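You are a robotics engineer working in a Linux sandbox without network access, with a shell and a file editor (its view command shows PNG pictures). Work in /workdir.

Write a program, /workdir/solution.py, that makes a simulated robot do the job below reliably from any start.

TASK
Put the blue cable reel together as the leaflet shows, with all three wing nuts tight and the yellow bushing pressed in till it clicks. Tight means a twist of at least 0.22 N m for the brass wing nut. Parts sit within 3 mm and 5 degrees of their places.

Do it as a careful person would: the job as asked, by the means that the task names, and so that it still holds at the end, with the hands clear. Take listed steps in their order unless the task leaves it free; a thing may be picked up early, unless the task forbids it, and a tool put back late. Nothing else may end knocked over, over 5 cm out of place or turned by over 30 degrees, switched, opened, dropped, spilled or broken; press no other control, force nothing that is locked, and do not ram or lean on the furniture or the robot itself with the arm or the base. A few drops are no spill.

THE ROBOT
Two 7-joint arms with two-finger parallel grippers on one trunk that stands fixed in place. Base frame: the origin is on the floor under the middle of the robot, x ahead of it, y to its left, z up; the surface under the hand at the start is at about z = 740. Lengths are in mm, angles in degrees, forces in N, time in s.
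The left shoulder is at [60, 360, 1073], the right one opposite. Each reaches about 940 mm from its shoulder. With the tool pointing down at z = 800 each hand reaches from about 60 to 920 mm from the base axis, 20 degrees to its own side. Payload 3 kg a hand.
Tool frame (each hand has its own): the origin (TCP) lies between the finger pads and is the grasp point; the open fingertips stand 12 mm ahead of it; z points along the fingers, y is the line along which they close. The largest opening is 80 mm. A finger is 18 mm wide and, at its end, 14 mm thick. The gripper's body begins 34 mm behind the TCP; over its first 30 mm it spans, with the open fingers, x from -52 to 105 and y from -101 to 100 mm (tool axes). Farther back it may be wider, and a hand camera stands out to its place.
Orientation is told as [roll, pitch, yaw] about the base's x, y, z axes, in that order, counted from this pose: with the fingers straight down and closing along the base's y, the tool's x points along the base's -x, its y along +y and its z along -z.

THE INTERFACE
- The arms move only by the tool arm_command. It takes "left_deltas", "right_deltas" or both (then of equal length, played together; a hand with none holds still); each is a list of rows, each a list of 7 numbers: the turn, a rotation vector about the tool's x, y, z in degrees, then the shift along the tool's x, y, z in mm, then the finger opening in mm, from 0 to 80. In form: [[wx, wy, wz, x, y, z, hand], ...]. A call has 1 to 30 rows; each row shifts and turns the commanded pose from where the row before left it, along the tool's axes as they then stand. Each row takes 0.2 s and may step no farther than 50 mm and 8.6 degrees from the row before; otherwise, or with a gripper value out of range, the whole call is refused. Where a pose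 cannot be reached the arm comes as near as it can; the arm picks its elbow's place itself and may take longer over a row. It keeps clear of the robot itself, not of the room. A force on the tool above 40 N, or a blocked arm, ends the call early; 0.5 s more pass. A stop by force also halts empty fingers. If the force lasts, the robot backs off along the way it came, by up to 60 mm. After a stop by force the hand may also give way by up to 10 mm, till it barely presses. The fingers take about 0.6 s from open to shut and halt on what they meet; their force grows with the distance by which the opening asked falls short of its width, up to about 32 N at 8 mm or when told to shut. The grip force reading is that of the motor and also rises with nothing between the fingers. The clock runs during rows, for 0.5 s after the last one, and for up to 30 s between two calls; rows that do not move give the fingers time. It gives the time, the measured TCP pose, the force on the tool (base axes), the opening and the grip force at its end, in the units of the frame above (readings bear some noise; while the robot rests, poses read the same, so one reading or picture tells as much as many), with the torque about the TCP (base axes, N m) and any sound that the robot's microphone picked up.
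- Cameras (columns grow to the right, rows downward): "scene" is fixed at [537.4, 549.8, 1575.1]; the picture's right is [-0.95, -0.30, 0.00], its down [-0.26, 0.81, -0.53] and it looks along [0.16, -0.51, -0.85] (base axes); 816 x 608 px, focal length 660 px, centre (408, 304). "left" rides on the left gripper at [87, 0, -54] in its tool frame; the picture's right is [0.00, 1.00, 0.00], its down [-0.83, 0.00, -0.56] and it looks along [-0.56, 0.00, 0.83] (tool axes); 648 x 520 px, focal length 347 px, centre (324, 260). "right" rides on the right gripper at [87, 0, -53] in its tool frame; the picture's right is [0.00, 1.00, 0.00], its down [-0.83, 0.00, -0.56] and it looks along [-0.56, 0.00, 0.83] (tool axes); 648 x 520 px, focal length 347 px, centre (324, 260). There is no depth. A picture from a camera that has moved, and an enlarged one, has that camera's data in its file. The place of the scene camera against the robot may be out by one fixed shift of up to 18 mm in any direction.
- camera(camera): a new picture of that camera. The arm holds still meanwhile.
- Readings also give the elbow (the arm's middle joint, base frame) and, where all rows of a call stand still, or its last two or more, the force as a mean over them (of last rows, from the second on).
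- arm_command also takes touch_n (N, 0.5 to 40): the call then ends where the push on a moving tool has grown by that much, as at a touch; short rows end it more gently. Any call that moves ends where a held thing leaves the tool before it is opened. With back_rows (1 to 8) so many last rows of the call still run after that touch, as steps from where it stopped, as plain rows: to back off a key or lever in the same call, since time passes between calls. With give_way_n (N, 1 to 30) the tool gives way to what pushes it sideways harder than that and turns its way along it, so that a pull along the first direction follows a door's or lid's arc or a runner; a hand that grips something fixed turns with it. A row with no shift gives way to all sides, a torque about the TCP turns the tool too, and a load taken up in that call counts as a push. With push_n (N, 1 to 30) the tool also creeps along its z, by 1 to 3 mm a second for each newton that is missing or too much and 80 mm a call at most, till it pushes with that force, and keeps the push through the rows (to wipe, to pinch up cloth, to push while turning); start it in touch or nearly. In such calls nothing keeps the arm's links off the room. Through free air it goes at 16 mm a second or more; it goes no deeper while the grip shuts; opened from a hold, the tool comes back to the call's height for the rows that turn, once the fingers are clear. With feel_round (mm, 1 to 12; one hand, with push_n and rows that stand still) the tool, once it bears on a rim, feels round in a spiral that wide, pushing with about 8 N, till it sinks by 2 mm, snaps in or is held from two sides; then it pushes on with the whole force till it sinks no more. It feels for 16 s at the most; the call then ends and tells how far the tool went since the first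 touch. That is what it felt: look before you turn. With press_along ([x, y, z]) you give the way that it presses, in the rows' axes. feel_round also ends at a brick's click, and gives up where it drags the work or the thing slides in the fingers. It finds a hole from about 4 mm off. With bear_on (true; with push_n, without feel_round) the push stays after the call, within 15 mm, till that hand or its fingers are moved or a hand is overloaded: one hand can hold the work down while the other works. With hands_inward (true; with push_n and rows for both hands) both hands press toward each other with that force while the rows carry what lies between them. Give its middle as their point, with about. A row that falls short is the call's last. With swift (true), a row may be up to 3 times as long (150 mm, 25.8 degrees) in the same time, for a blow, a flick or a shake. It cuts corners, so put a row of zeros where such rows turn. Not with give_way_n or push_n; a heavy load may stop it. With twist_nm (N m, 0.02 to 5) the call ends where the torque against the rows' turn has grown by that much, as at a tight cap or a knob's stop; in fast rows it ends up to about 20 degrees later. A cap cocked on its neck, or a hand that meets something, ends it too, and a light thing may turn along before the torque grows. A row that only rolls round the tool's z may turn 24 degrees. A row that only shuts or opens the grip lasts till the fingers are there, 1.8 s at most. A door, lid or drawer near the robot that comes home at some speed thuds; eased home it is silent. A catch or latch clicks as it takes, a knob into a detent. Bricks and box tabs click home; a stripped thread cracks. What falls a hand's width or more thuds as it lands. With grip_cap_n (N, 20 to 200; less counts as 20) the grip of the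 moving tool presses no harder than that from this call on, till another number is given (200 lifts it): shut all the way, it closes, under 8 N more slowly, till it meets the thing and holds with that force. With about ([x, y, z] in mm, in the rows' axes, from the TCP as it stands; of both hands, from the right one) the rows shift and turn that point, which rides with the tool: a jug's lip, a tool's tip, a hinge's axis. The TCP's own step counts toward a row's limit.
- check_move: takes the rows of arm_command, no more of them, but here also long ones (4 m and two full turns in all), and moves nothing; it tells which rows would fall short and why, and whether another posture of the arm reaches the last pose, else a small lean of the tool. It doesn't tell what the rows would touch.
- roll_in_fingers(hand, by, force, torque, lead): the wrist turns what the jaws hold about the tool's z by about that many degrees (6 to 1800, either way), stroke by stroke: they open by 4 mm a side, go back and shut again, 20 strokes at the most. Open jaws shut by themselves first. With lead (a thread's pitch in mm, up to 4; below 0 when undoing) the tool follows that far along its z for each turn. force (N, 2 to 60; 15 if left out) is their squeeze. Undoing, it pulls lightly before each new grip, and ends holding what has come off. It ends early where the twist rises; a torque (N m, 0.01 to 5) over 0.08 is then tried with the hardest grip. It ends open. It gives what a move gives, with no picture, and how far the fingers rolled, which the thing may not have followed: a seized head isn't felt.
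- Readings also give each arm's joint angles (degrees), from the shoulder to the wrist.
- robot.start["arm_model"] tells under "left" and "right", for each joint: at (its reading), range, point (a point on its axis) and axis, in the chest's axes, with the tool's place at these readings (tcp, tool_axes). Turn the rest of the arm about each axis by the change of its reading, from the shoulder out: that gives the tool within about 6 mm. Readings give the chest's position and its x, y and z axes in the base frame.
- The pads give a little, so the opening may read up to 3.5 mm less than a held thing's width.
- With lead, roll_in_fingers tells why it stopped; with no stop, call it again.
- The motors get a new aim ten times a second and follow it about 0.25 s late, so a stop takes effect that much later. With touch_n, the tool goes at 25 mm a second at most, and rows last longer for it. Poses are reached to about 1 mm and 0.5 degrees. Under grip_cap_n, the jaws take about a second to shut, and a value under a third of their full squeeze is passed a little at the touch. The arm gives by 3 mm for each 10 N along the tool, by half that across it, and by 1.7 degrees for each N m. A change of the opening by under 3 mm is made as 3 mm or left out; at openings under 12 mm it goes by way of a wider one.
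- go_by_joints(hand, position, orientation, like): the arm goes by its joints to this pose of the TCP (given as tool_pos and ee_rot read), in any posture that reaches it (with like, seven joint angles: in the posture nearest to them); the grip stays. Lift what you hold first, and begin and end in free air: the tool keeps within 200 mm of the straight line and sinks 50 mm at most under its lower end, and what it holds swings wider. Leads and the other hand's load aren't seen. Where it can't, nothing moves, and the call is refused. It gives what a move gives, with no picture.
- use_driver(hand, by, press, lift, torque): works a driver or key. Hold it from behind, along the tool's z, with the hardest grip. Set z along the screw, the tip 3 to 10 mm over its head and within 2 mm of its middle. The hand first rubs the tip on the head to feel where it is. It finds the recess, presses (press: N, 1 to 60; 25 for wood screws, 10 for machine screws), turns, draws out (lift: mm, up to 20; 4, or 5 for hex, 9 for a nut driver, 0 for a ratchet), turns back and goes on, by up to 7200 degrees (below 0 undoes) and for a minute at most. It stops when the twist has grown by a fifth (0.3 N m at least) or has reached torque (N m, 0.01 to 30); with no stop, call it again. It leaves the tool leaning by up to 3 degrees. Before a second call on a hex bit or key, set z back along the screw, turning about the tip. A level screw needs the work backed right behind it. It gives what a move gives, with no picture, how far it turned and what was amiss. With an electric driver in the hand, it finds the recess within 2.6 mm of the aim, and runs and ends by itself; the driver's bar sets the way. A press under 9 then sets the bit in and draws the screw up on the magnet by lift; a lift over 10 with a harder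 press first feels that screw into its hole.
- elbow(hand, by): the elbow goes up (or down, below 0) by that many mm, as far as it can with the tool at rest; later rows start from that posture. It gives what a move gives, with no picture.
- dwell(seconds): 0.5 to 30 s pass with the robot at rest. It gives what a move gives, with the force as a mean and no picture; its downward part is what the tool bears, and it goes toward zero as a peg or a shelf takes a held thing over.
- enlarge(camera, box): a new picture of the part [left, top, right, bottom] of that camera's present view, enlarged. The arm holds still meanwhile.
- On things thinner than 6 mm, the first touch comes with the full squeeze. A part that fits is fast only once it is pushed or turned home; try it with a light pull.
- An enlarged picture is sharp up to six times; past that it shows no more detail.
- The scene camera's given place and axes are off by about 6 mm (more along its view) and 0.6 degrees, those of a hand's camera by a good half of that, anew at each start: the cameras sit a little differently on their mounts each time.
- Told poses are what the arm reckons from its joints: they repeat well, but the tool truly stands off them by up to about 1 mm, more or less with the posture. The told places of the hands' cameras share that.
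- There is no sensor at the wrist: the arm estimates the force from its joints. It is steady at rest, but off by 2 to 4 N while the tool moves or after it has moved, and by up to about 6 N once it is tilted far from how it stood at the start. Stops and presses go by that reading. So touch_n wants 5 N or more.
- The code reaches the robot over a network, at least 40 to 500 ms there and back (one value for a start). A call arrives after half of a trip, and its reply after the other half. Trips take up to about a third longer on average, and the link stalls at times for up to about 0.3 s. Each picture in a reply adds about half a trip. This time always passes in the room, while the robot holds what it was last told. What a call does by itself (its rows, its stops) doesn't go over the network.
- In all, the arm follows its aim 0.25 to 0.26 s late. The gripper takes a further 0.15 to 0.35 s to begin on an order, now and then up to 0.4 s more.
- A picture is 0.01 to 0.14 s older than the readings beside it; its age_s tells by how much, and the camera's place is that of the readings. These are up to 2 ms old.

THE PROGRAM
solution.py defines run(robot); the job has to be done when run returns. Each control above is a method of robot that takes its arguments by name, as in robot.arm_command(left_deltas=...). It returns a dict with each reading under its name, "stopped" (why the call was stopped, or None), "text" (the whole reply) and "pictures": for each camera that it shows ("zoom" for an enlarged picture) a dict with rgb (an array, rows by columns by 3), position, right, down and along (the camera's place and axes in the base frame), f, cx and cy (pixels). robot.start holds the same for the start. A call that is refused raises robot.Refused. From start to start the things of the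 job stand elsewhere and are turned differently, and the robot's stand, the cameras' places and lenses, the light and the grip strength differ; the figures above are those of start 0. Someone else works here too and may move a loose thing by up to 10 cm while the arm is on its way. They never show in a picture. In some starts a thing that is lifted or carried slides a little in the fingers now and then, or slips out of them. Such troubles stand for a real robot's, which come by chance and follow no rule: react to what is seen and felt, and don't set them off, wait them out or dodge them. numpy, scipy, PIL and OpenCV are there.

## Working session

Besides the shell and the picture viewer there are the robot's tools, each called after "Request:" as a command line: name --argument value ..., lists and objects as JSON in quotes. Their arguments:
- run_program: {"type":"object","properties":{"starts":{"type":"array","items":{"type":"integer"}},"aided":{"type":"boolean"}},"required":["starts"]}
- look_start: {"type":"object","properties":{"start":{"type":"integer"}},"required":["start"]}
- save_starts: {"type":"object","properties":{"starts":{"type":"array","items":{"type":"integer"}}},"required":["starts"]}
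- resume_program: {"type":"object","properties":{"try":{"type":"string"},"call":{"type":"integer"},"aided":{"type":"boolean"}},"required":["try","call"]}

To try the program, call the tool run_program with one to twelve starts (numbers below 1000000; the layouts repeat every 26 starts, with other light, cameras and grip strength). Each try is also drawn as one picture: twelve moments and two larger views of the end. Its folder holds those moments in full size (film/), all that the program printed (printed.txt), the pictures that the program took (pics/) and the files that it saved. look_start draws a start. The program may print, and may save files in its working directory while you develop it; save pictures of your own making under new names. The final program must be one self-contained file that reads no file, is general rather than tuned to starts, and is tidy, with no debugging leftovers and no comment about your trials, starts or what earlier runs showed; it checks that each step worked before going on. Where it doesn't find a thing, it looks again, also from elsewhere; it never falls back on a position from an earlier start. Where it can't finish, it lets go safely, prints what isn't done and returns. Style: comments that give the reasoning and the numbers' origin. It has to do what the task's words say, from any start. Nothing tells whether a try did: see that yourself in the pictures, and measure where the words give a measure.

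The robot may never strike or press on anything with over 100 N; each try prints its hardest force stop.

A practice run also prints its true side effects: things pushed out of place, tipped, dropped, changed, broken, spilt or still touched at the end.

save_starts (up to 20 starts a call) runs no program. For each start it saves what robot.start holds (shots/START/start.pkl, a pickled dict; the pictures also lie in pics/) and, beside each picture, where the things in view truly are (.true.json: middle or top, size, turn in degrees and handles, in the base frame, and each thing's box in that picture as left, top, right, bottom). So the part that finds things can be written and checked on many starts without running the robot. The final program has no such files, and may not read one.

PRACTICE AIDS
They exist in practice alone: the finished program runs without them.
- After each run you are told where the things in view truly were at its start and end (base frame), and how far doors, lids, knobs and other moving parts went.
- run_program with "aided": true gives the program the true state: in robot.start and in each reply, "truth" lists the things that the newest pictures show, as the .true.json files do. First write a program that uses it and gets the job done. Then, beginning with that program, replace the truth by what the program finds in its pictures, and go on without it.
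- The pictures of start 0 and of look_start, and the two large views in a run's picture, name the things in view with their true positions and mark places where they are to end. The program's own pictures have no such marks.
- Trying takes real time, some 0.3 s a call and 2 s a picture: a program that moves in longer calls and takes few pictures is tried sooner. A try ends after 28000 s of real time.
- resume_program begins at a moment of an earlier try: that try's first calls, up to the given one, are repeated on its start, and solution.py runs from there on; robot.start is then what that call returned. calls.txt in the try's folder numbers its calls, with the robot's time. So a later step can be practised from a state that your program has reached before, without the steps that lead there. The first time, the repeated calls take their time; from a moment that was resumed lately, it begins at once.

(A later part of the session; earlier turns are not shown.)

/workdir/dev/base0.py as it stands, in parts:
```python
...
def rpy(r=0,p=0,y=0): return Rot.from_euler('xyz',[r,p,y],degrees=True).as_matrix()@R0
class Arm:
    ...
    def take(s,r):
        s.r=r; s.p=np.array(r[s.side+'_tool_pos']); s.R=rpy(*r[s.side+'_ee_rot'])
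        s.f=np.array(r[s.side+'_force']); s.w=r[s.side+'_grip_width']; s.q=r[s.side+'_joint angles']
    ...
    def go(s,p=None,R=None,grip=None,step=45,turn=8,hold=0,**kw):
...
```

View /workdir/pics/m.png

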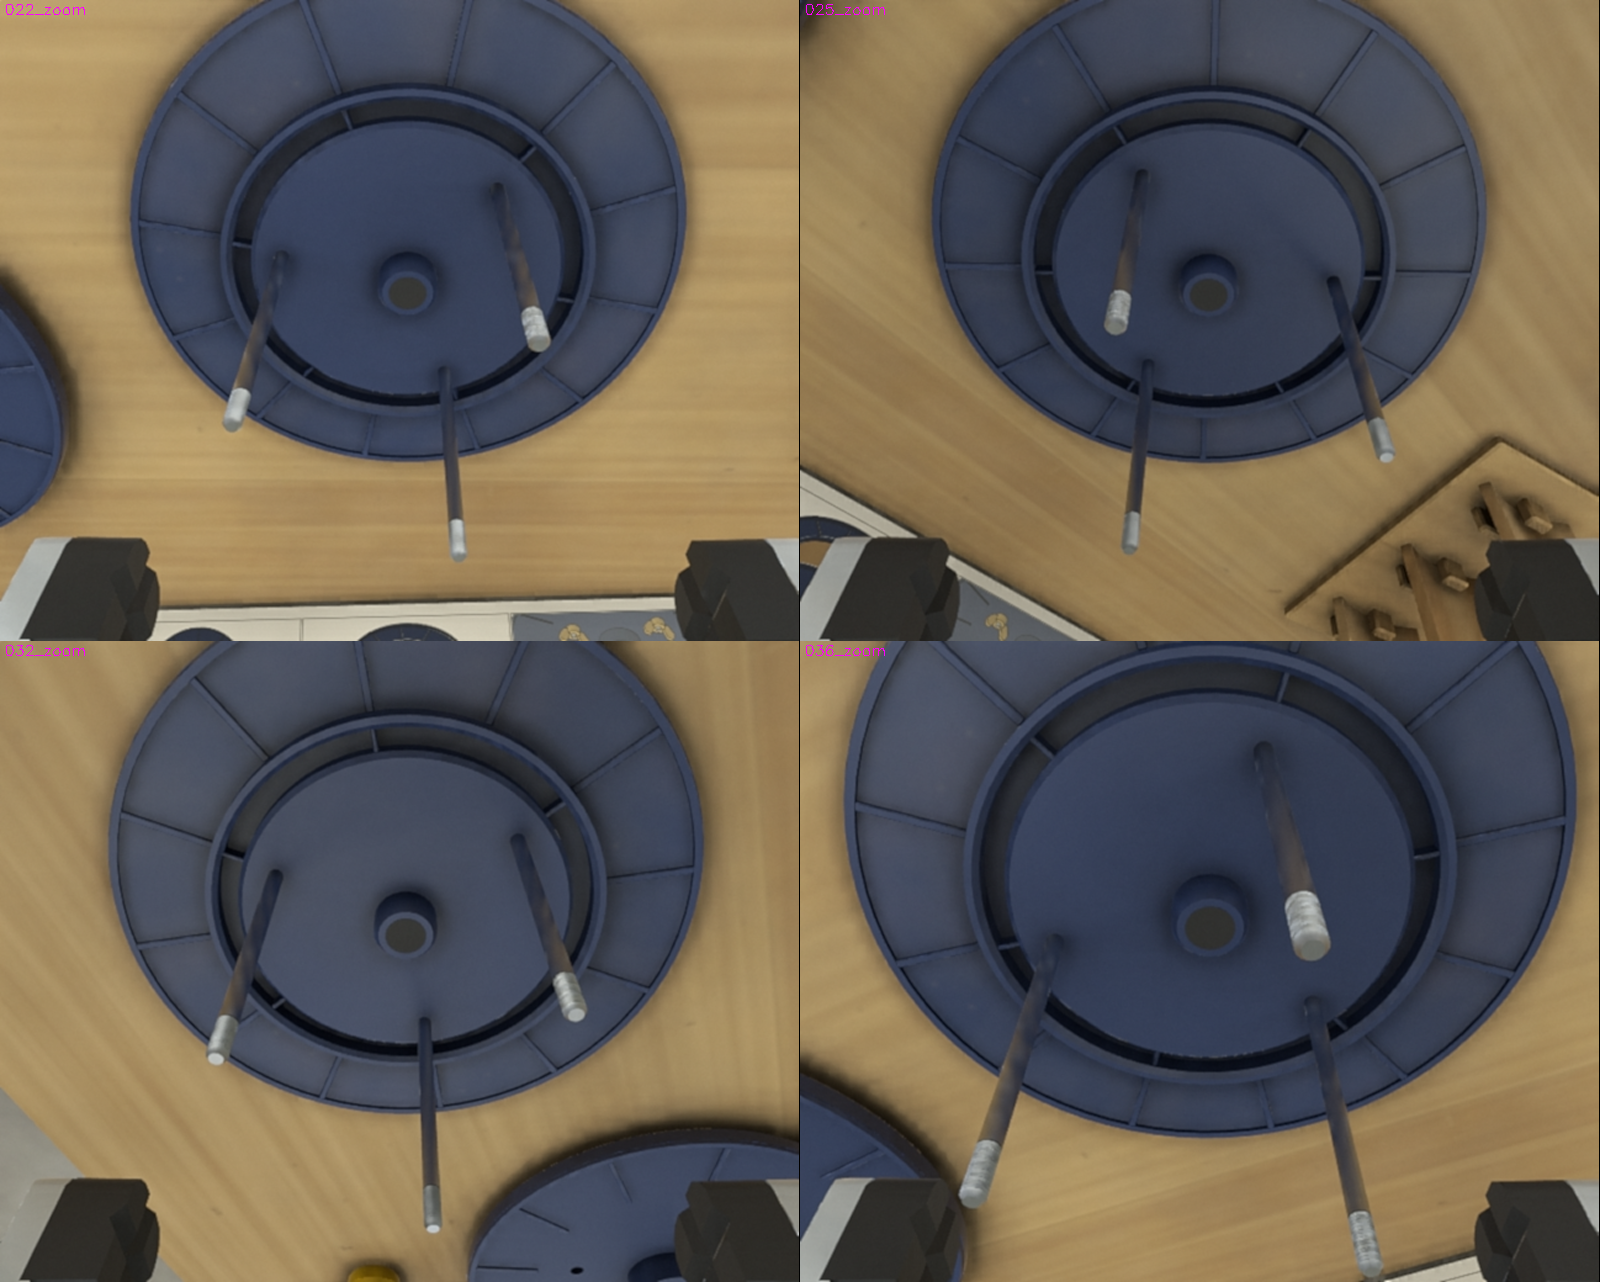

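```bash
cd /workdir; cat > dev/geo.py <<'EOF'
import numpy as np, cv2, json, glob
from PIL import Image
from scipy.spatial.transform import Rotation as Rot
from scipy.ndimage import map_coordinates, gaussian_filter1d
np.set_printoptions(precision=2,suppress=True,linewidth=200)
class V:
    def __init__(s,f):
        s.name=f; d=json.load(open(f[:-4]+'.json')); s.rgb=np.array(Image.open(f).convert('RGB')); im=s.rgb.astype(np.float32)
        s.o0=np.array(d['position']); s.C0=Rot.from_matrix(np.array([d['right'],d['down'],d['along']]).T).as_matrix()
        s.f=d['f']; s.c=np.array([d['cx'],d['cy']]); s.cal(np.zeros(6))
        s.ch={'lum':im.mean(2),'blue':im[...,2]-im[...,0],'b':im[...,2],'yel':im[...,0]*.5+im[...,1]*.5-im[...,2],'red':im[...,0]-im[...,2]}
    def cal(s,k):
        s.o=s.o0+s.C0@k[:3]; s.C=s.C0@Rot.from_rotvec(np.radians(k[3:6])).as_matrix(); s.fs=1+(k[6]/100 if len(k)>6 else 0)
    def uv(s,P):
        q=(np.asarray(P,float)-s.o)@s.C; return q[...,:2]/q[...,2:]*s.f*s.fs+s.c-0.5
    def ray(s,uv):
        uv=np.asarray(uv,float); d=np.concatenate([(uv+0.5-s.c)/s.f/s.fs,np.ones(uv.shape[:-1]+(1,))],-1); return d@s.C.T
    def at(s,uv,z):
        d=s.ray(uv); return s.o+d*((z-s.o[2])/d[...,2])[...,None]
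def circ(c,r,z,a):
    a=np.radians(a); u=np.stack([np.cos(a),np.sin(a),0*a],1)
    return np.array([c[0],c[1],z])+r*u, np.stack([-u[:,1],u[:,0],0*a],1), u
def line(a,b,n,out):
    t=np.linspace(0,1,n)[:,None]; a=np.array(a,float); b=np.array(b,float)
    return a+(b-a)*t, np.tile((b-a)/np.linalg.norm(b-a),(n,1)), np.tile(np.array(out,float),(n,1))
def cyl(v,c,r,z0,z1,n):
    d=np.array([c[0]-v.o[0],c[1]-v.o[1],0]); L=np.linalg.norm(d); d/=L; s=np.array([-d[1],d[0],0]); k=min(r/L,.99)
    res=[]
    for sg in(1,-1):
        u=sg*s*np.sqrt(1-k*k)-d*k; p=np.array([c[0],c[1],0])+r*u
        res.append(line(p+[0,0,z0],p+[0,0,z1],n,u))
    return tuple(np.vstack(x) for x in zip(*res))
def match(v,P,T,O,ch,pol,L,sig=0.8):
    uv=v.uv(P); t=v.uv(P+0.1*T)-uv; t/=np.linalg.norm(t,axis=1)[:,None]; n=np.stack([-t[:,1],t[:,0]],1)
    n*=np.sign(np.sum(n*(v.uv(P+0.1*O)-uv),1))[:,None]
    s=np.arange(-L-3,L+3.01,0.5); pr=0
    for k in(-2,-1,0,1,2):
        q=uv[:,None]+n[:,None]*s[None,:,None]+t[:,None]*k
        pr=pr+map_coordinates(v.ch[ch],[q[...,1],q[...,0]],order=1,cval=np.nan)/5
    g=gaussian_filter1d(pr,sig*2,axis=1,order=1)*2
    g=-pol*g if pol else abs(g)
    g=np.nan_to_num(g[:,5:-5],nan=-1e3); s=s[5:-5]
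    i=np.argmax(g[:,1:-1],1)+1; r=np.arange(len(i)); a,b,c=g[r,i-1],g[r,i],g[r,i+1]
    ok=(b>=a)&(b>=c)&(b>0.8)&(a>-500)&(c>-500)
    d=s[i]+0.25*(a-c)/np.minimum(a-2*b+c,-1e-6)
    return uv+n*np.where(ok,d,0)[:,None],n,ok,b
def fit(model,par,free,views,Ls=(8,5,3,2,2),prior={},verbose=True):
    par=dict(par)
    def ev(p):
        k=np.array([p.get('k%d'%i,0) for i in range(7)]); out=[]
        for v in views: v.cal(k); out.append(model(p,v))
        return out
    for L in Ls:
        E=ev(par); M=[[match(v,*e[1],e[2],e[3],L) for e in es] for v,es in zip(views,E)]
        def res(p):
            return np.concatenate([np.sum((v.uv(e[1][0])-m[0])*m[1],1) for v,es,ms in zip(views,ev(p),M) for e,m in zip(es,ms)])
        ok=np.concatenate([m[2] for ms in M for m in ms]); names=np.concatenate([[e[0]]*len(e[1][0]) for es in E for e in es])
        r0=res(par); J=np.stack([(res({**par,k:par.get(k,0)+.01})-r0)/.01 for k in free],1)
        dx=np.zeros(len(free)); Pm=np.array([1/prior.get(k,1e3)**2 for k in free]); x=np.array([par.get(k,0) if k in prior else 0 for k in free])
        for it in range(10):
            r=r0+J@dx; w=ok/(1+(r/max(L/5,.4))**2)**2
            H=J.T@(J*w[:,None])+np.diag(Pm); dx=-np.linalg.solve(H,J.T@(w*r0)+Pm*x)
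        for k,d in zip(free,dx): par[k]=par.get(k,0)+d
    r=res(par)
    if verbose:
        sd=np.sqrt(np.diag(np.linalg.inv(H)))*.4
        print(' '.join(f'{k}={par[k]:.2f}({s:.2f})' for k,s in zip(free,sd)))
        for n in dict.fromkeys(names):
            m=(names==n); print('  ',n,m.sum(),'ok %.2f inl %.2f med %.2f mad %.2f'%(ok[m].mean(),(ok&(abs(r)<.8))[m].mean(),np.median(r[m&ok]) if (m&ok).any() else 0,np.median(abs(r[m&ok])) if (m&ok).any() else 0))
    return par
def draw(model,p,views,out,cols=2,S=1.5,gain=1):
    k=np.array([p.get('k%d'%i,0) for i in range(7)]); ims=[]
    for v in views:
        v.cal(k); im=cv2.resize(np.clip(v.rgb*float(gain),0,255).astype(np.uint8),None,fx=S,fy=S,interpolation=cv2.INTER_CUBIC)
        for j,e in enumerate(model(p,v)):
            col=[(255,0,0),(0,255,0),(255,255,0),(0,255,255),(255,0,255),(255,255,255)][j%6]
            for q in (v.uv(e[1][0])+.5)*S-.5:
                if abs(q).max()<5000: cv2.circle(im,(int(q[0]*16),int(q[1]*16)),12,col,-1,cv2.LINE_AA,4)
        ims.append(im)
    while len(ims)%cols: ims.append(0*ims[0])
    Image.fromarray(np.vstack([np.hstack(ims[i:i+cols]) for i in range(0,len(ims),cols)])).save(out)
EOF
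cat > dev/g1.py <<'EOF'
import sys; sys.path.insert(0,'dev')
from geo import *
P='runs/004_start0/pics/'
vs=[V(P+n+'_zoom.png') for n in('022','025','029','032','036')]+[V('runs/003_start0/pics/013_zoom.png')]
vw=[V(P+n+'_left.png') for n in('021','024','028','031','035','005')]
A=np.arange(0,360,4.)
def m1(p,v):
    c=(p['x'],p['y']); E=[]
    a=A[(v.o[0]-c[0])*np.cos(np.radians(A))+(v.o[1]-c[1])*np.sin(np.radians(A))<100]
    E.append(('rim',circ(c,p['R'],p['z']+p['hR'],a),'blue',1))
    for i in range(3):
        t=np.radians(p['a']+120*i); q=(c[0]+p['rr']*np.cos(t),c[1]+p['rr']*np.sin(t))
        E.append(('thr',cyl(v,q,p['rt'],p['z']+110,p['z']+118,4),'b',1))
    return E
for v in vs[:1]:
    print(v.at([[437,278],[188,344],[371,450]],862), v.at([330,238],770))
p=dict(x=765,y=8,z=740,R=120,hR=9,a=-101+0,rr=55,rt=3)
draw(m1,p,vs[:4],'pics/m.png',S=1.2)
EOF
python3 dev/g1.py
```

```text
[[725.07  46.13 862.  ]
 [754.65 -40.51 862.  ]
 [814.98  28.47 862.  ]] [767.22  11.65 770.  ]
```

```bash
cd /workdir; cat >> dev/g1.py <<'EOF'
p=dict(x=765,y=8,z=740,R=120,hR=9,a=-101,rr=52.8,rt=3,k0=-3)
K=['k%d'%i for i in range(6)]
pr={**{k:4 for k in K[:3]},**{k:.5 for k in K[3:]}}
p=fit(m1,p,['x','y','a','rr','rt','z']+K,vs+vw,Ls=(12,8,5,3,2,2),prior=pr)
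p=fit(m1,p,['x','y','a','rr','rt','z','R']+K+['k6'],vs+vw,Ls=(2,2,2),prior=pr)
p['k6']=0;p['R']=120
p=fit(m1,p,['x','y','a','rr','rt','z']+K,vs+vw,Ls=(2,2,2),prior=pr)
import pickle; pickle.dump(p,open('dev/p0.pkl','wb'))
# polar unwrap at various heights
v=vs[4]; k=np.array([p.get('k%d'%i,0) for i in range(7)]); 
import matplotlib; matplotlib.use('Agg'); import matplotlib.pyplot as plt
fig,ax=plt.subplots(3,1,figsize=(16,12))
for v in (vs[4],vs[5]):
  v.cal(k); a0=np.degrees(np.arctan2(v.o[1]-p['y'],v.o[0]-p['x']))
  r=np.arange(0,125,.1)
  for j,das in enumerate(([-12,-8,-16],[-85,-90,-95],[160,164,168])):
    pf=0
    for da in das:
        t=np.radians(a0+da); q=v.uv(np.stack([p['x']+r*np.cos(t),p['y']+r*np.sin(t),0*r+756],1))
        pf=pf+map_coordinates(v.ch['b'],[q[:,1],q[:,0]],order=1)/3
    ax[j].plot(r,pf); ax[j].set_xticks(np.arange(0,126,5)); ax[j].grid(True)
  print(v.o-[p['x'],p['y'],740])
plt.tight_layout(); plt.savefig('pics/m.png')
EOF
python3 dev/g1.py
```

```text
[[725.07  46.13 862.  ]
 [754.65 -40.51 862.  ]
 [814.98  28.47 862.  ]] [767.22  11.65 770.  ]
x=764.60(0.02) y=9.04(0.03) a=-100.91(0.05) rr=54.25(0.05) rt=2.76(0.03) z=737.16(1.58) k0=-2.55(0.10) k1=-2.83(0.89) k2=-2.01(1.30) k3=0.15(0.03) k4=-0.02(0.02) k5=-0.28(0.03)
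   rim 803 ok 0.96 inl 0.89 med 0.02 mad 0.19
   thr 288 ok 0.72 inl 0.40 med 0.03 mad 0.68
x=764.62(0.02) y=9.05(0.03) a=-100.91(0.05) rr=54.26(0.10) rt=2.77(0.03) z=737.99(1.58) R=120.31(0.22) k0=-2.38(0.11) k1=-2.25(0.89) k2=-1.50(1.31) k3=0.18(0.02) k4=-0.06(0.02) k5=-0.23(0.03) k6=-0.75(0.18)
   rim 809 ok 0.96 inl 0.88 med -0.01 mad 0.17
   thr 288 ok 0.74 inl 0.40 med -0.00 mad 0.68
x=764.63(0.02) y=9.02(0.03) a=-100.90(0.05) rr=54.31(0.05) rt=2.85(0.02) z=737.05(1.58) k0=-2.79(0.10) k1=-2.74(0.89) k2=-1.84(1.30) k3=0.17(0.03) k4=0.03(0.02) k5=-0.31(0.03)
   rim 804 ok 0.96 inl 0.91 med 0.03 mad 0.19
   thr 288 ok 0.73 inl 0.39 med 0.11 mad 0.73Traceback (most recent call last):
  File "/workdir/dev/g1.py", line 29, in <module>
    import matplotlib; matplotlib.use('Agg'); import matplotlib.pyplot as plt
    ^^^^^^^^^^^^^^^^^
ModuleNotFoundError: No module named 'matplotlib'
```

```bash
cd /workdir; cat > dev/g2.py <<'EOF'
import sys; sys.path.insert(0,'dev')
from geo import *
import pickle
P='runs/004_start0/pics/'
vs=[V(P+n+'_zoom.png') for n in('022','025','029','032','036')]+[V('runs/003_start0/pics/013_zoom.png')]
p=pickle.load(open('dev/p0.pkl','rb')); k=np.array([p.get('k%d'%i,0) for i in range(7)])
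rows=[]
for v in (vs[4],vs[0],vs[5]):
    v.cal(k); a0=np.degrees(np.arctan2(v.o[1]-p['y'],v.o[0]-p['x'])); print(v.o-[p['x'],p['y'],p['z']])
    r=np.arange(55,90,.1)[:,None]; t=np.radians(a0+np.arange(-180,180,.25))[None]
    q=v.uv(np.stack([p['x']+r*np.cos(t),p['y']+r*np.sin(t),0*r*t+p['z']+16],-1)).astype(np.float32)
    im=np.clip(cv2.remap(v.rgb,q[...,0],q[...,1],cv2.INTER_CUBIC)*2.,0,255).astype(np.uint8)
    for rr in range(55,90,5):
        im[(rr-55)*10,::12]=(255,0,0); cv2.putText(im,str(rr),(0,(rr-55)*10+10),0,.4,(255,255,0))
    rows.append(im)
Image.fromarray(np.vstack(rows)).save('pics/m.png')
EOF
python3 dev/g2.py
```

```text
[-104.8    44.02  217.43]
[-152.94   -3.01  275.23]
[-148.84   -4.11  227.52]
```

View /workdir/pics/m.png

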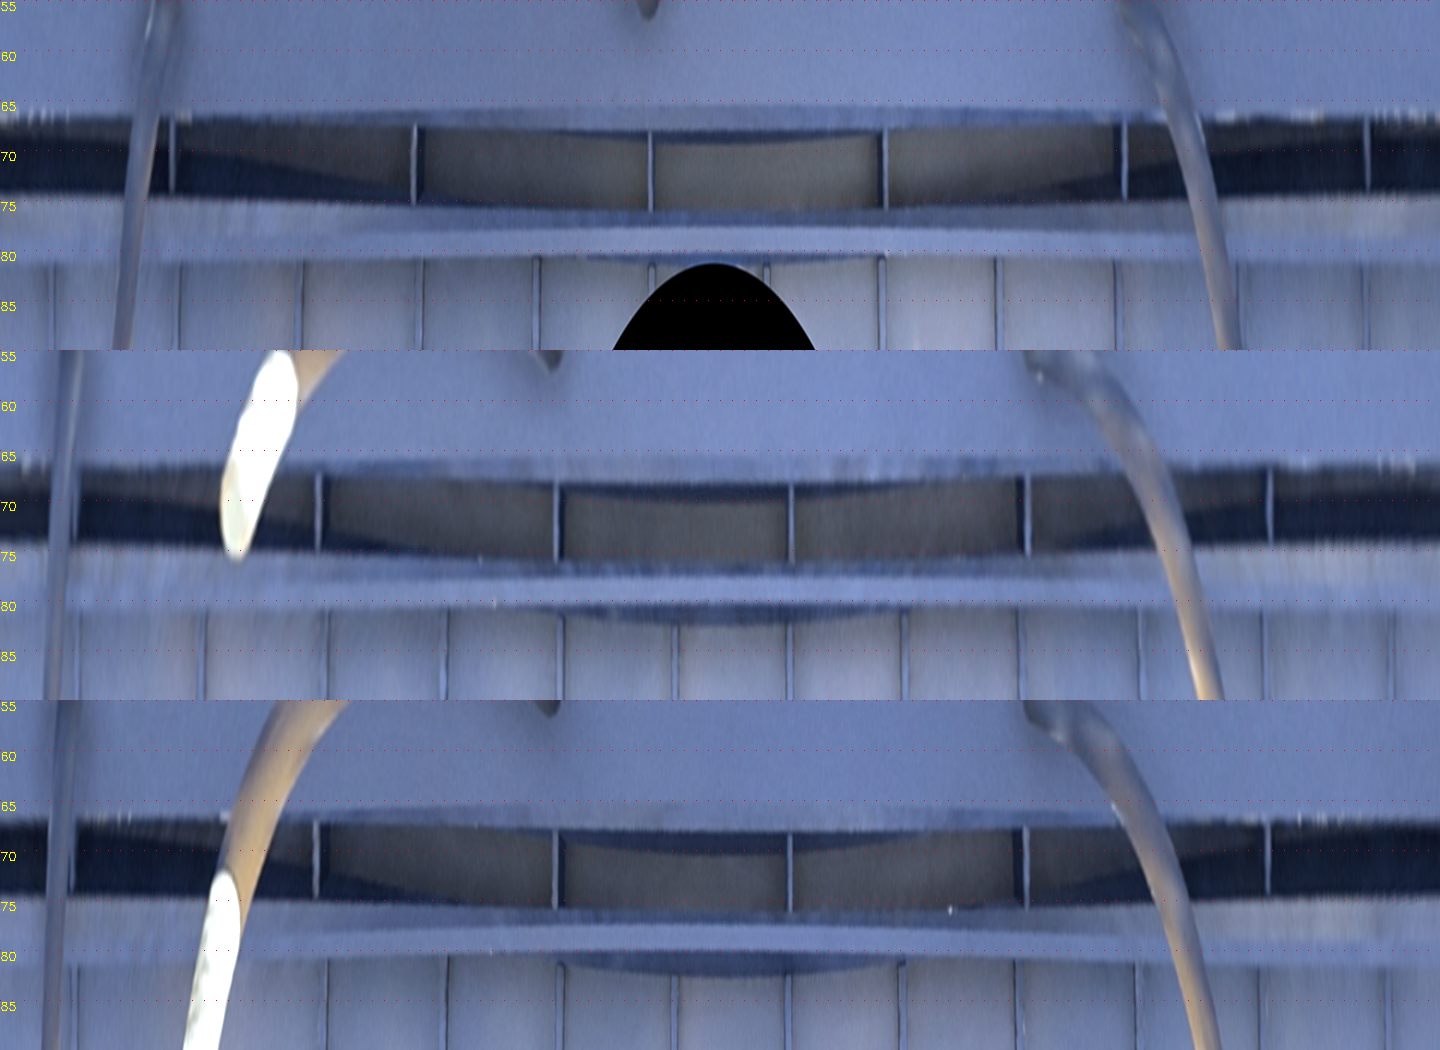

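```bash
cd /workdir; python3 - <<'EOF'
s=open('dev/geo.py').read()
s=s.replace("for v in views: v.cal(k); out.append(model(p,v))","for v in views: v.cal(k+vk(p,v)); out.append(model(p,v))")
s=s.replace("v.cal(k); im=","v.cal(k+vk(p,v)); im=")
s=s.replace("def fit(","def vk(p,v): return np.array([p.get('v%s_%d'%(getattr(v,'g',''),i),0) for i in range(7)])\ndef fit(")
s=s.replace("for k,s in zip(free,sd))","for k,s in zip(free,sd) if k[0]!='v' or verbose>1)")
open('dev/geo.py','w').write(s)
EOF
cat > dev/g3.py <<'EOF'
import sys; sys.path.insert(0,'dev')
from geo import *
import pickle
P='runs/004_start0/pics/'
vs=[V(P+n+'_zoom.png') for n in('022','025','029','032','036')]+[V('runs/003_start0/pics/013_zoom.png')]
vw=[V(P+n+'_left.png') for n in('021','024','028','031','035')]+[V('runs/003_start0/pics/012_left.png')]
for i,(a,b) in enumerate(zip(vs,vw)): a.g=b.g=i
A=np.arange(0,360,3.)
def m1(p,v):
    c=(p['x'],p['y']); E=[]; z=p['z']
    a0=np.degrees(np.arctan2(v.o[1]-c[1],v.o[0]-c[0])); d=np.hypot(v.o0[1]-8,v.o0[0]-765)
    a=A[d*np.cos(np.radians(A))<110]+a0
    E.append(('rim',circ(c,p['R'],z+p['hR'],a),'blue',1))
    E.append(('gout',circ(c,p['go'],z+p['hgo'],A+a0),'b',-1))
    E.append(('gin',circ(c,p['gi'],z+p['hgi'],A[abs(A-180)<110]+a0),'b',1))
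    E.append(('disc',circ(c,p['rd'],z+p['hd'],A[::4]),'blue',-1))
    for i in range(3):
        t=np.radians(p['a']+120*i); q=(c[0]+p['rr']*np.cos(t),c[1]+p['rr']*np.sin(t))
        E.append(('thr',cyl(v,q,p['rt'],z+110,z+117,5),'b',1))
        b0=np.degrees(np.arctan2(v.o[1]-q[1],v.o[0]-q[0]))
        E.append(('tip',circ(q,p['rtip'],z+122,b0+np.array([150,165,180,195,210.])),'b',1))
        E.append(('t0',circ(q,p['rt'],z+p['ht'],b0+np.array([-30,-15,0,15,30.])),'b',1))
    return E
p=pickle.load(open('dev/p0.pkl','rb')); p.update(go=75.2,hgo=14,gi=67.3,hgi=15,rd=8.5,hd=33,rtip=2,ht=107,rt=3)
K=['k%d'%i for i in range(6)]; VK=['v%d_%d'%(g,i) for g in range(6) for i in range(6)]
pr={**{k:4 for k in K[:3]},**{k:.5 for k in K[3:]},**{k:(.6 if int(k[-1])<3 else .1) for k in VK}}
p=fit(m1,p,['x','y','a','rr','rt','z','hR','go','hgo','gi','hgi','rd','hd','ht']+K+VK,vs+vw,Ls=(5,4,3,2,2,2),prior=pr,verbose=2)
draw(m1,p,[vs[0],vs[4]],'pics/m.png',S=1.5,gain=1.3)
EOF
python3 dev/g3.py
```

```text
x=765.17(0.14) y=8.60(0.14) a=-100.96(0.18) rr=54.02(0.03) rt=3.02(0.01) z=737.75(1.60) hR=8.16(0.07) go=75.71(0.02) hgo=13.94(0.05) gi=65.67(0.03) hgi=16.73(0.07) rd=7.82(0.01) hd=29.57(0.05) ht=107.32(0.04) k0=-2.38(0.46) k1=-1.86(0.91) k2=-1.43(1.32) k3=0.27(0.02) k4=-0.10(0.10) k5=-0.07(0.15) v0_0=-0.00(0.14) v0_1=0.20(0.13) v0_2=0.09(0.12) v0_3=-0.02(0.02) v0_4=-0.06(0.02) v0_5=-0.04(0.03) v1_0=0.03(0.18) v1_1=0.04(0.16) v1_2=-0.43(0.13) v1_3=0.08(0.02) v1_4=-0.09(0.02) v1_5=-0.04(0.03) v2_0=0.11(0.15) v2_1=-0.26(0.13) v2_2=0.03(0.12) v2_3=-0.04(0.02) v2_4=0.06(0.02) v2_5=0.03(0.03) v3_0=-0.10(0.19) v3_1=0.05(0.17) v3_2=-0.02(0.14) v3_3=0.01(0.02) v3_4=0.11(0.02) v3_5=0.08(0.03) v4_0=-0.15(0.14) v4_1=-0.10(0.11) v4_2=0.18(0.11) v4_3=-0.04(0.02) v4_4=0.00(0.02) v4_5=-0.01(0.03) v5_0=0.06(0.13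) v5_1=0.03(0.12) v5_2=0.12(0.11) v5_3=0.03(0.02) v5_4=-0.03(0.02) v5_5=-0.02(0.03)
   rim 1156 ok 0.96 inl 0.92 med 0.02 mad 0.15
   gout 1440 ok 0.82 inl 0.68 med -0.00 mad 0.18
   gin 876 ok 0.92 inl 0.80 med -0.07 mad 0.29
   disc 360 ok 1.00 inl 0.97 med 0.07 mad 0.16
   thr 360 ok 0.75 inl 0.52 med 0.11 mad 0.36
   tip 180 ok 0.89 inl 0.73 med 0.03 mad 0.28
   t0 180 ok 0.97 inl 0.89 med -0.02 mad 0.16
```

View /workdir/pics/m.png

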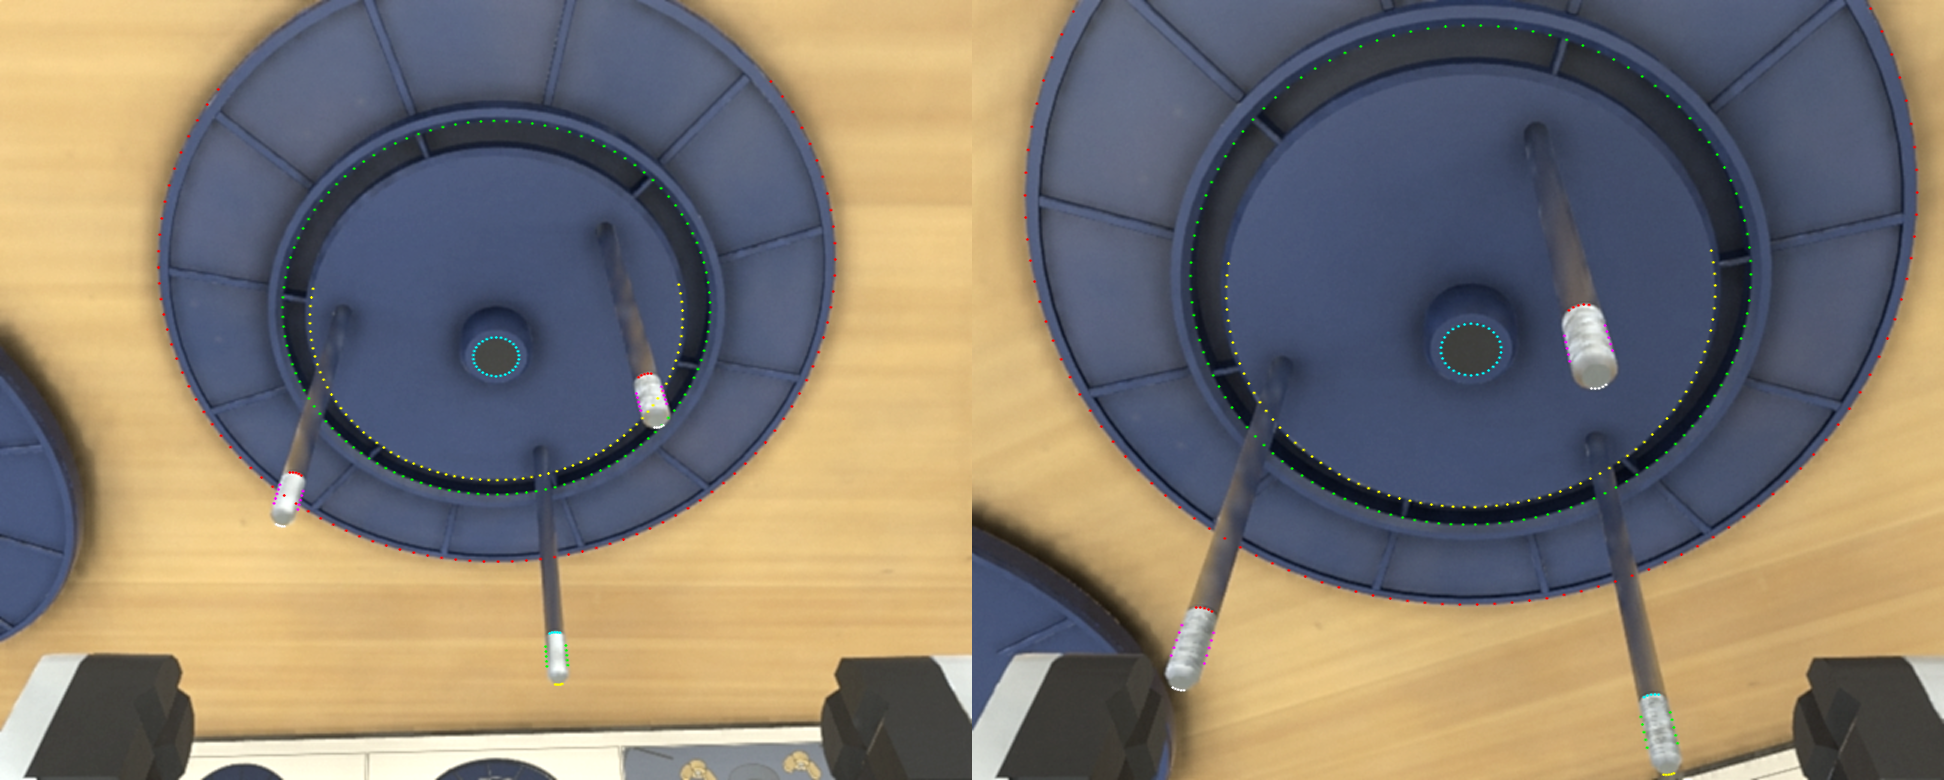

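```bash
cd /workdir; cat dev/base0.py - > solution.py <<'EOF'
def run(robot):
    L=Arm(robot,'left'); Rr=Arm(robot,'right')
    Rr.go([520,-420,1000],rpy())
    L.go([680,20,920],rpy())
    def cmd(rows,**kw):
        r=robot.arm_command(left_deltas=rows,**kw); L.take(r); print(rows[0],len(rows),L.p,r['left_ee_rot'],L.f,r['t'],r['stopped'])
    Z=[0,0,0,0,0,0,80]
    for i in range(3): cmd([Z])
    r=robot.dwell(seconds=1); L.take(r); print('dwell',L.p,r['left_ee_rot'],L.f)
    for i in range(5): cmd([[0,0,0,0.4,0,0,80],Z])
    for i in range(5): cmd([[0,0,0,-0.4,0,0,80],Z])
    for i in range(4): cmd([[0,0,0,0,0.5,0,80],Z])
    for i in range(4): cmd([[0.2,0,0,0,0,0,80],Z])
    for i in range(4): cmd([[-0.2,0,0,0,0,0,80],Z])
    for i in range(3):
        cmd([[0,0,0,30,0,0,80]]); cmd([[0,0,0,-30,0,0,80]])
    for i in range(3):
        cmd([[0,0,0,0,0,10,80],Z,Z]); cmd([[0,0,0,0,0,-10,80],Z,Z])
    cmd([[0,0,8,40,0,0,80]]*3+[Z]*3)
    a=np.radians(139); rod=np.array([765+54*np.cos(a),8+54*np.sin(a),840])
    L.go(rod+[0,0,60],rpy(0,0,0),grip=30,hold=2)
    L.go(rod,rpy(),step=15,hold=2)
    r=L.go(grip=0); print(r['text'])
    L.go(rod+[-90,0,0],rpy(),step=8,hold=2)
    r=robot.dwell(seconds=1); print(r['text'])
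    L.go(L.p+[0,0,10],rpy(),step=2,hold=3)
    r=robot.dwell(seconds=1); print(r['text'])
    robot.camera(camera='scene')
    L.go(L.p+[0,0,-10],rpy(),step=2,hold=3)
    L.go(grip=30)
    L.go(L.p+[0,0,80])
    robot.camera(camera='left')
EOF
```

```text
(no output)
```

Request:
run_program --starts '[0]' --aided true

```text
start 0: the program ran to its end; ended at 72 s after 53 calls; force stops 0; side effects: none; picture: runs/005_start0/film.png
truly, at the start (base frame, mm): lower reel flange middle [765.0, 8.0, 801.0], turned -101.0 degrees; barrel stave middle [698.0, 344.0, 795.0], turned -73.0 degrees; barrel stave middle [759.0, 362.0, 795.0], turned -73.0 degrees; barrel stave middle [819.0, 381.0, 795.0], turned -73.0 degrees; barrel stave middle [729.0, 244.0, 795.0], turned -73.0 degrees; barrel stave middle [789.0, 263.0, 795.0], turned -73.0 degrees; barrel stave middle [849.0, 281.0, 795.0], turned -73.0 degrees; axle tube middle [620.0, 215.0, 785.0], turned -95.0 degrees; upper reel flange middle [829.0, -282.0, 755.0], turned -84.0 degrees; axle bushing middle [652.0, -250.0, 751.0], turned -75.0 degrees; brass wing nut middle [578.0, 243.0, 749.0], turned -91.0 degrees; brass wing nut middle [566.0, 371.0, 749.0], turned -105.0 degrees; brass wing nut middle [648.0, -346.0, 749.0], turned -108.0 degrees; stave comb middle [775.0, 313.0, 752.0], turned -73.0 degrees
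truly, at the end (base frame, mm): lower reel flange middle [675.0, 6.0, 801.0], turned -105.0 degrees; barrel stave middle [698.0, 344.0, 795.0], turned -73.0 degrees; barrel stave middle [759.0, 362.0, 795.0], turned -73.0 degrees; barrel stave middle [819.0, 381.0, 795.0], turned -73.0 degrees; barrel stave middle [729.0, 244.0, 795.0], turned -73.0 degrees; barrel stave middle [789.0, 263.0, 795.0], turned -73.0 degrees; barrel stave middle [849.0, 281.0, 795.0], turned -73.0 degrees; axle tube middle [620.0, 215.0, 785.0], turned -95.0 degrees; upper reel flange middle [829.0, -282.0, 755.0], turned -84.0 degrees; axle bushing middle [652.0, -250.0, 751.0], turned -75.0 degrees; brass wing nut middle [578.0, 243.0, 749.0], turned -91.0 degrees; brass wing nut middle [566.0, 371.0, 749.0], turned -105.0 degrees; brass wing nut middle [648.0, -346.0, 749.0], turned -108.0 degrees; stave comb middle [775.0, 313.0, 752.0], turned -73.0 degrees
.2, -9.0, -6.2, 140.2, -1.3, 48.7, -6.4]
right_elbow: [91.1, -370.1, 1397.7]
left joints allow a turn about the tool's z of: [260.0, -110.0]
chest position: [0.0, -0.0, 1072.9]
chest axes: [[1.0, 0.0, 0.0], [0.0, 1.0, 0.0], [0.0, 0.0, 1.0]]
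left go [634.2  43.4 840. ] err [ 0.1 -0.  -0.7] 0.0 f [-0.1 -0.4  0.7] w 5.2 31.9 q [22.0, 36.2, 7.5, 102.7, -6.8, 41.5, 33.1] stop None [] t 59.3 4.0
t: 61.1
left_tool_pos: [634.3, 43.4, 839.3]
left_ee_rot: [0.1, 0.0, 0.0]
left_force: [1.5, -0.7, -3.2]
left_mean force: [1.24, -0.75, -3.22]
left_ft_torque: [0.24, 0.05, -0.04]
left_grip_width: 5.2
left_grasp_force: 31.8
left_joint angles: [22.0, 36.2, 7.5, 102.7, -6.8, 41.5, 33.1]
left_elbow: [290.0, 255.0, 1280.4]
right_tool_pos: [520.0, -419.7, 999.9]
right_ee_rot: [0.0, -0.1, 0.0]
right_force: [-0.7, 0.4, -0.1]
right_mean force: [-0.78, 0.37, -0.15]
right_ft_torque: [0.12, -0.26, 0.06]
right_grip_width: 80.1
right_grasp_force: 0.1
right_joint angles: [-1.2, -9.0, -6.2, 140.2, -1.3, 48.7, -6.4]
right_elbow: [91.1, -370.1, 1397.7]
chest position: [0.1, -0.0, 1072.9]
chest axes: [[1.0, 0.0, -0.0001], [0.0, 1.0, 0.0], [0.0001, 0.0, 1.0]]
left go [634.3  43.4 849.3] err [-0.2  0.8  0.6] 0.1 f [ 1.1 -0.8 -5.6] w 5.2 31.8 q [21.8, 35.0, 7.7, 103.0, -6.5, 42.4, 32.8] stop None [] t 64.2 3.5
t: 65.9
left_tool_pos: [634.1, 44.1, 849.9]
left_ee_rot: [-0.1, 0.0, 0.0]
left_force: [1.1, -0.8, -5.6]
left_mean force: [1.12, -0.76, -5.65]
left_ft_torque: [0.41, 0.05, -0.11]
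left_grip_width: 5.2
left_grasp_force: 31.8
left_joint angles: [21.8, 35.0, 7.7, 103.0, -6.5, 42.4, 32.8]
left_elbow: [285.9, 257.9, 1285.0]
right_tool_pos: [520.1, -419.8, 999.9]
right_ee_rot: [0.0, -0.1, 0.0]
right_force: [-1.0, 1.2, -0.9]
right_mean force: [-0.94, 1.25, -0.87]
right_ft_torque: [-0.01, -0.28, 0.06]
right_grip_width: 80.1
right_grasp_force: 0.0
right_joint angles: [-1.2, -9.0, -6.2, 140.2, -1.3, 48.7, -6.4]
right_elbow: [91.1, -370.1, 1397.7]
chest position: [0.1, -0.0, 1072.9]
chest axes: [[1.0, 0.0, -0.0001], [0.0, 1.0, 0.0], [0.0001, 0.0, 1.0]]
left go [634.1  44.2 839.9] err [ 0.1 -0.4  0. ] 0.1 f [ 0.9 -0.7 -4.8] w 5.2 31.9 q [21.9, 36.1, 7.5, 102.8, -6.6, 41.4, 32.9] stop None [] t 68.6 2.9
left go [634.2  43.8 839.9] err [ 0.4 -0.5  0.1] 0.0 f [ 0.8 -0.4  0. ] w 30.4 0.1 q [21.9, 36.2, 7.5, 102.6, -6.6, 41.5, 32.9] stop None [] t 70.0 1.2
left go [634.6  43.3 920. ] err [-0.4  0.4  0. ] 0.14 f [ 1.5 -0.8 -1.2] w 30.4 0.2 q [21.3, 28.3, 8.4, 102.4, -5.2, 49.6, 32.1] stop None [] t 71.1 0.6
```

```bash
cd /workdir; grep -v '^right_\|^chest\|elbow' runs/005_start0/printed.txt
```

```text
right go [ 520. -420. 1000.] err [-0.9  0.   0.2] 0.22 f [0.7 1.9 0. ] w 80.1 0.2 q [-1.2, -9.2, -6.3, 140.4, -1.1, 48.6, -6.7] stop None [] t 1.9 0.9
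left go [680.  20. 920.] err [-0.1 -0.9  0.7] 0.25 f [0.7 0.  0.2] w 80.1 0.0 q [21.5, 37.5, 9.1, 87.0, -6.8, 56.3, 32.6] stop None [] t 4.0 1.0
[0, 0, 0, 0, 0, 0, 80] 1 [680.   19.6 919.7] [0.1, 0.1, -0.1] [ 1.  -1.4  0.2] 5.0 None
[0, 0, 0, 0, 0, 0, 80] 1 [679.9  19.6 919.7] [0.1, 0.1, -0.1] [ 1.1 -1.4  0.3] 5.9 None
[0, 0, 0, 0, 0, 0, 80] 1 [679.9  19.6 919.7] [0.1, 0.1, -0.1] [ 1.1 -1.3  0.2] 6.8 None
dwell [679.9  19.6 919.7] [0.1, 0.1, -0.1] [ 1.2 -1.3  0.4]
[0, 0, 0, 0.4, 0, 0, 80] 2 [679.2  19.3 920.1] [0.1, 0.1, -0.1] [ 1.6 -1.7 -0.1] 9.7 None
[0, 0, 0, 0.4, 0, 0, 80] 2 [679.3  19.4 920. ] [0.1, 0.1, -0.1] [ 1.6 -1.7 -0.1] 10.8 None
[0, 0, 0, 0.4, 0, 0, 80] 2 [679.3  19.4 920. ] [0.1, 0.1, -0.1] [ 1.7 -1.7 -0.1] 12.0 None
[0, 0, 0, 0.4, 0, 0, 80] 2 [678.   18.9 920. ] [0.1, 0.1, -0.1] [ 1.4 -0.6 -0.6] 13.1 None
[0, 0, 0, 0.4, 0, 0, 80] 2 [678.   19.  919.9] [0.1, 0.1, -0.1] [ 1.4 -0.5 -0.5] 14.3 None
[0, 0, 0, -0.4, 0, 0, 80] 2 [678.   19.  919.9] [0.1, 0.1, -0.1] [ 1.4 -0.6 -0.6] 15.4 None
[0, 0, 0, -0.4, 0, 0, 80] 2 [678.   19.  919.9] [0.1, 0.1, -0.1] [ 1.4 -0.5 -0.6] 16.6 None
[0, 0, 0, -0.4, 0, 0, 80] 2 [679.3  19.4 919.9] [0.1, 0.1, -0.1] [ 0.5 -1.1 -0.5] 17.7 None
[0, 0, 0, -0.4, 0, 0, 80] 2 [679.3  19.4 919.9] [0.1, 0.1, -0.1] [ 0.5 -1.1 -0.4] 18.9 None
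[0, 0, 0, -0.4, 0, 0, 80] 2 [680.2  19.7 919.9] [0.1, 0.1, -0.1] [ 1.1 -0.5  0. ] 20.0 None
[0, 0, 0, 0, 0.5, 0, 80] 2 [680.2  19.6 920. ] [0.1, 0.1, -0.1] [ 1.  -0.5  0. ] 21.1 None
[0, 0, 0, 0, 0.5, 0, 80] 2 [679.9  20.5 920.1] [0.1, 0.1, -0.1] [ 0.4 -1.2 -0.9] 22.3 None
[0, 0, 0, 0, 0.5, 0, 80] 2 [679.9  20.4 920. ] [0.1, 0.1, -0.1] [ 0.4 -1.2 -0.9] 23.4 None
[0, 0, 0, 0, 0.5, 0, 80] 2 [679.4  21.6 919.9] [0.1, 0.1, -0.1] [ 0.5 -0.9 -1. ] 24.6 None
[0.2, 0, 0, 0, 0, 0, 80] 2 [679.4  21.6 919.9] [0.1, 0.1, -0.1] [ 0.5 -0.9 -1. ] 25.7 None
[0.2, 0, 0, 0, 0, 0, 80] 2 [679.3  21.7 919.9] [-0.4, -0.1, -0.1] [-0.1 -1.   0.1] 26.9 None
[0.2, 0, 0, 0, 0, 0, 80] 2 [679.3  21.7 919.9] [-0.4, -0.1, -0.1] [-0.1 -0.9  0.1] 28.0 None
[0.2, 0, 0, 0, 0, 0, 80] 2 [679.3  21.7 919.9] [-0.4, -0.1, -0.1] [-0.2 -0.9  0.1] 29.1 None
[-0.2, 0, 0, 0, 0, 0, 80] 2 [679.3  21.7 919.9] [-0.4, -0.1, -0.1] [-0.1 -0.9  0.1] 30.3 None
[-0.2, 0, 0, 0, 0, 0, 80] 2 [679.3  21.7 919.9] [-0.4, -0.1, -0.1] [-0.1 -0.9  0.1] 31.4 None
[-0.2, 0, 0, 0, 0, 0, 80] 2 [679.3  21.7 919.9] [-0.4, -0.1, -0.1] [-0.1 -0.9  0.1] 32.6 None
[-0.2, 0, 0, 0, 0, 0, 80] 2 [679.3  21.6 919.9] [0.1, 0.1, -0.1] [ 0.6 -1.4  0.5] 33.7 None
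[0, 0, 0, 30, 0, 0, 80] 1 [649.9  22.3 919.4] [0.1, 0.0, -0.1] [ 0.4 -0.4 -0.1] 34.7 None
[0, 0, 0, -30, 0, 0, 80] 1 [680.2  21.4 921.2] [0.0, 0.2, -0.1] [ 1.1 -0.3  0.6] 35.6 None
[0, 0, 0, 30, 0, 0, 80] 1 [649.4  22.1 920.1] [0.1, -0.1, -0.1] [ 0.1 -1.8  0.6] 36.5 None
[0, 0, 0, -30, 0, 0, 80] 1 [679.6  21.2 920.6] [0.0, 0.2, -0.1] [ 0.7 -1.   0.2] 37.5 None
[0, 0, 0, 30, 0, 0, 80] 1 [650.2  22.4 919.6] [0.1, 0.0, 0.0] [ 1.  -0.4 -0.4] 38.5 None
[0, 0, 0, -30, 0, 0, 80] 1 [679.7  21.6 919.3] [0.1, 0.1, -0.1] [ 1.1 -0.6 -0.1] 39.6 None
[0, 0, 0, 0, 0, 10, 80] 3 [679.5  21.3 910.1] [0.1, 0.1, -0.1] [ 1.1 -0.8 -0.4] 40.9 None
[0, 0, 0, 0, 0, -10, 80] 3 [679.2  21.7 920. ] [0.1, 0.1, -0.1] [ 2.1 -0.7 -0.6] 42.3 None
[0, 0, 0, 0, 0, 10, 80] 3 [680.1  22.2 909.8] [0.1, 0.1, -0.1] [ 0.8 -1.4  0. ] 43.6 None
[0, 0, 0, 0, 0, -10, 80] 3 [679.9  22.1 919.8] [0.1, 0.1, -0.1] [ 0.8 -1.2 -0.6] 45.0 None
[0, 0, 0, 0, 0, 10, 80] 3 [679.8  21.4 910.1] [0.1, 0.1, -0.1] [ 0.5  0.  -0.6] 46.3 None
[0, 0, 0, 0, 0, -10, 80] 3 [679.8  21.3 919.5] [0.1, 0.1, -0.1] [ 1.9  0.  -0.4] 47.7 None
[0, 0, 8, 40, 0, 0, 80] 6 [561.4  37.9 919.8] [0.0, -0.2, -24.1] [ 1.  -0.9 -0.7] 49.6 None
left go [724.2  43.4 900. ] err [ 0.3  0.3 -0.5] 0.46 f [ 0.5 -1.2  0.4] w 29.7 0.0 q [20.0, 44.7, 7.4, 77.5, -6.1, 58.7, 28.4] stop None [] t 51.5 0.9
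left go [724.2  43.4 840. ] err [-0.   0.3  0.1] 0.46 f [ 1.2 -0.4 -0.6] w 29.7 0.0 q [20.4, 49.4, 6.8, 78.7, -6.5, 52.0, 29.2] stop None [] t 53.5 1.0
left go [724.2  43.7 840.1] err [-0.1  0.  -0.1] 0.0 f [ 1.2 -0.3 -0.4] w 5.6 32.1 q [20.4, 49.4, 6.8, 78.7, -6.5, 52.1, 29.2] stop None [] t 55.0 1.0
t: 55.0
left_tool_pos: [724.1, 43.7, 840.0]
left_ee_rot: [-0.1, -0.2, 0.4]
left_force: [1.2, -0.3, -0.4]
left_mean force: [1.12, -0.35, -0.58]
left_ft_torque: [0.06, 0.24, -0.09]
left_grip_width: 5.6
left_grasp_force: 32.1
left_joint angles: [20.4, 49.4, 6.8, 78.7, -6.5, 52.1, 29.2]
left joints allow a turn about the tool's z of: [260.0, -110.0]
left go [634.2  43.4 840. ] err [ 0.1 -0.  -0.7] 0.0 f [-0.1 -0.4  0.7] w 5.2 31.9 q [22.0, 36.2, 7.5, 102.7, -6.8, 41.5, 33.1] stop None [] t 59.3 4.0
t: 61.1
left_tool_pos: [634.3, 43.4, 839.3]
left_ee_rot: [0.1, 0.0, 0.0]
left_force: [1.5, -0.7, -3.2]
left_mean force: [1.24, -0.75, -3.22]
left_ft_torque: [0.24, 0.05, -0.04]
left_grip_width: 5.2
left_grasp_force: 31.8
left_joint angles: [22.0, 36.2, 7.5, 102.7, -6.8, 41.5, 33.1]
left go [634.3  43.4 849.3] err [-0.2  0.8  0.6] 0.1 f [ 1.1 -0.8 -5.6] w 5.2 31.8 q [21.8, 35.0, 7.7, 103.0, -6.5, 42.4, 32.8] stop None [] t 64.2 3.5
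t: 65.9
left_tool_pos: [634.1, 44.1, 849.9]
left_ee_rot: [-0.1, 0.0, 0.0]
left_force: [1.1, -0.8, -5.6]
left_mean force: [1.12, -0.76, -5.65]
left_ft_torque: [0.41, 0.05, -0.11]
left_grip_width: 5.2
left_grasp_force: 31.8
left_joint angles: [21.8, 35.0, 7.7, 103.0, -6.5, 42.4, 32.8]
left go [634.1  44.2 839.9] err [ 0.1 -0.4  0. ] 0.1 f [ 0.9 -0.7 -4.8] w 5.2 31.9 q [21.9, 36.1, 7.5, 102.8, -6.6, 41.4, 32.9] stop None [] t 68.6 2.9
left go [634.2  43.8 839.9] err [ 0.4 -0.5  0.1] 0.0 f [ 0.8 -0.4  0. ] w 30.4 0.1 q [21.9, 36.2, 7.5, 102.6, -6.6, 41.5, 32.9] stop None [] t 70.0 1.2
left go [634.6  43.3 920. ] err [-0.4  0.4  0. ] 0.14 f [ 1.5 -0.8 -1.2] w 30.4 0.2 q [21.3, 28.3, 8.4, 102.4, -5.2, 49.6, 32.1] stop None [] t 71.1 0.6
```

```bash
cd /workdir; ls . dev runs; cat runs/005_start0/calls.txt | tail -15
```

```text
.:
dev
lay.py
pics
runs
shots
solution.py
start0

dev:
base0.py
g1.py
g2.py
g3.py
geo.py
mont.py
p0.pkl
t1.py

runs:
002_start0
003_start0
004_start0
005_start0
39 46.3 s arm_command
40 47.7 s arm_command
41 49.6 s arm_command
42 51.5 s arm_command
43 53.5 s arm_command
44 55.0 s arm_command
45 59.3 s arm_command
46 61.1 s dwell
47 64.2 s arm_command
48 65.9 s dwell
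49 66.1 s camera
50 68.6 s arm_command
51 70.0 s arm_command
52 71.1 s arm_command
53 71.3 s camera
```

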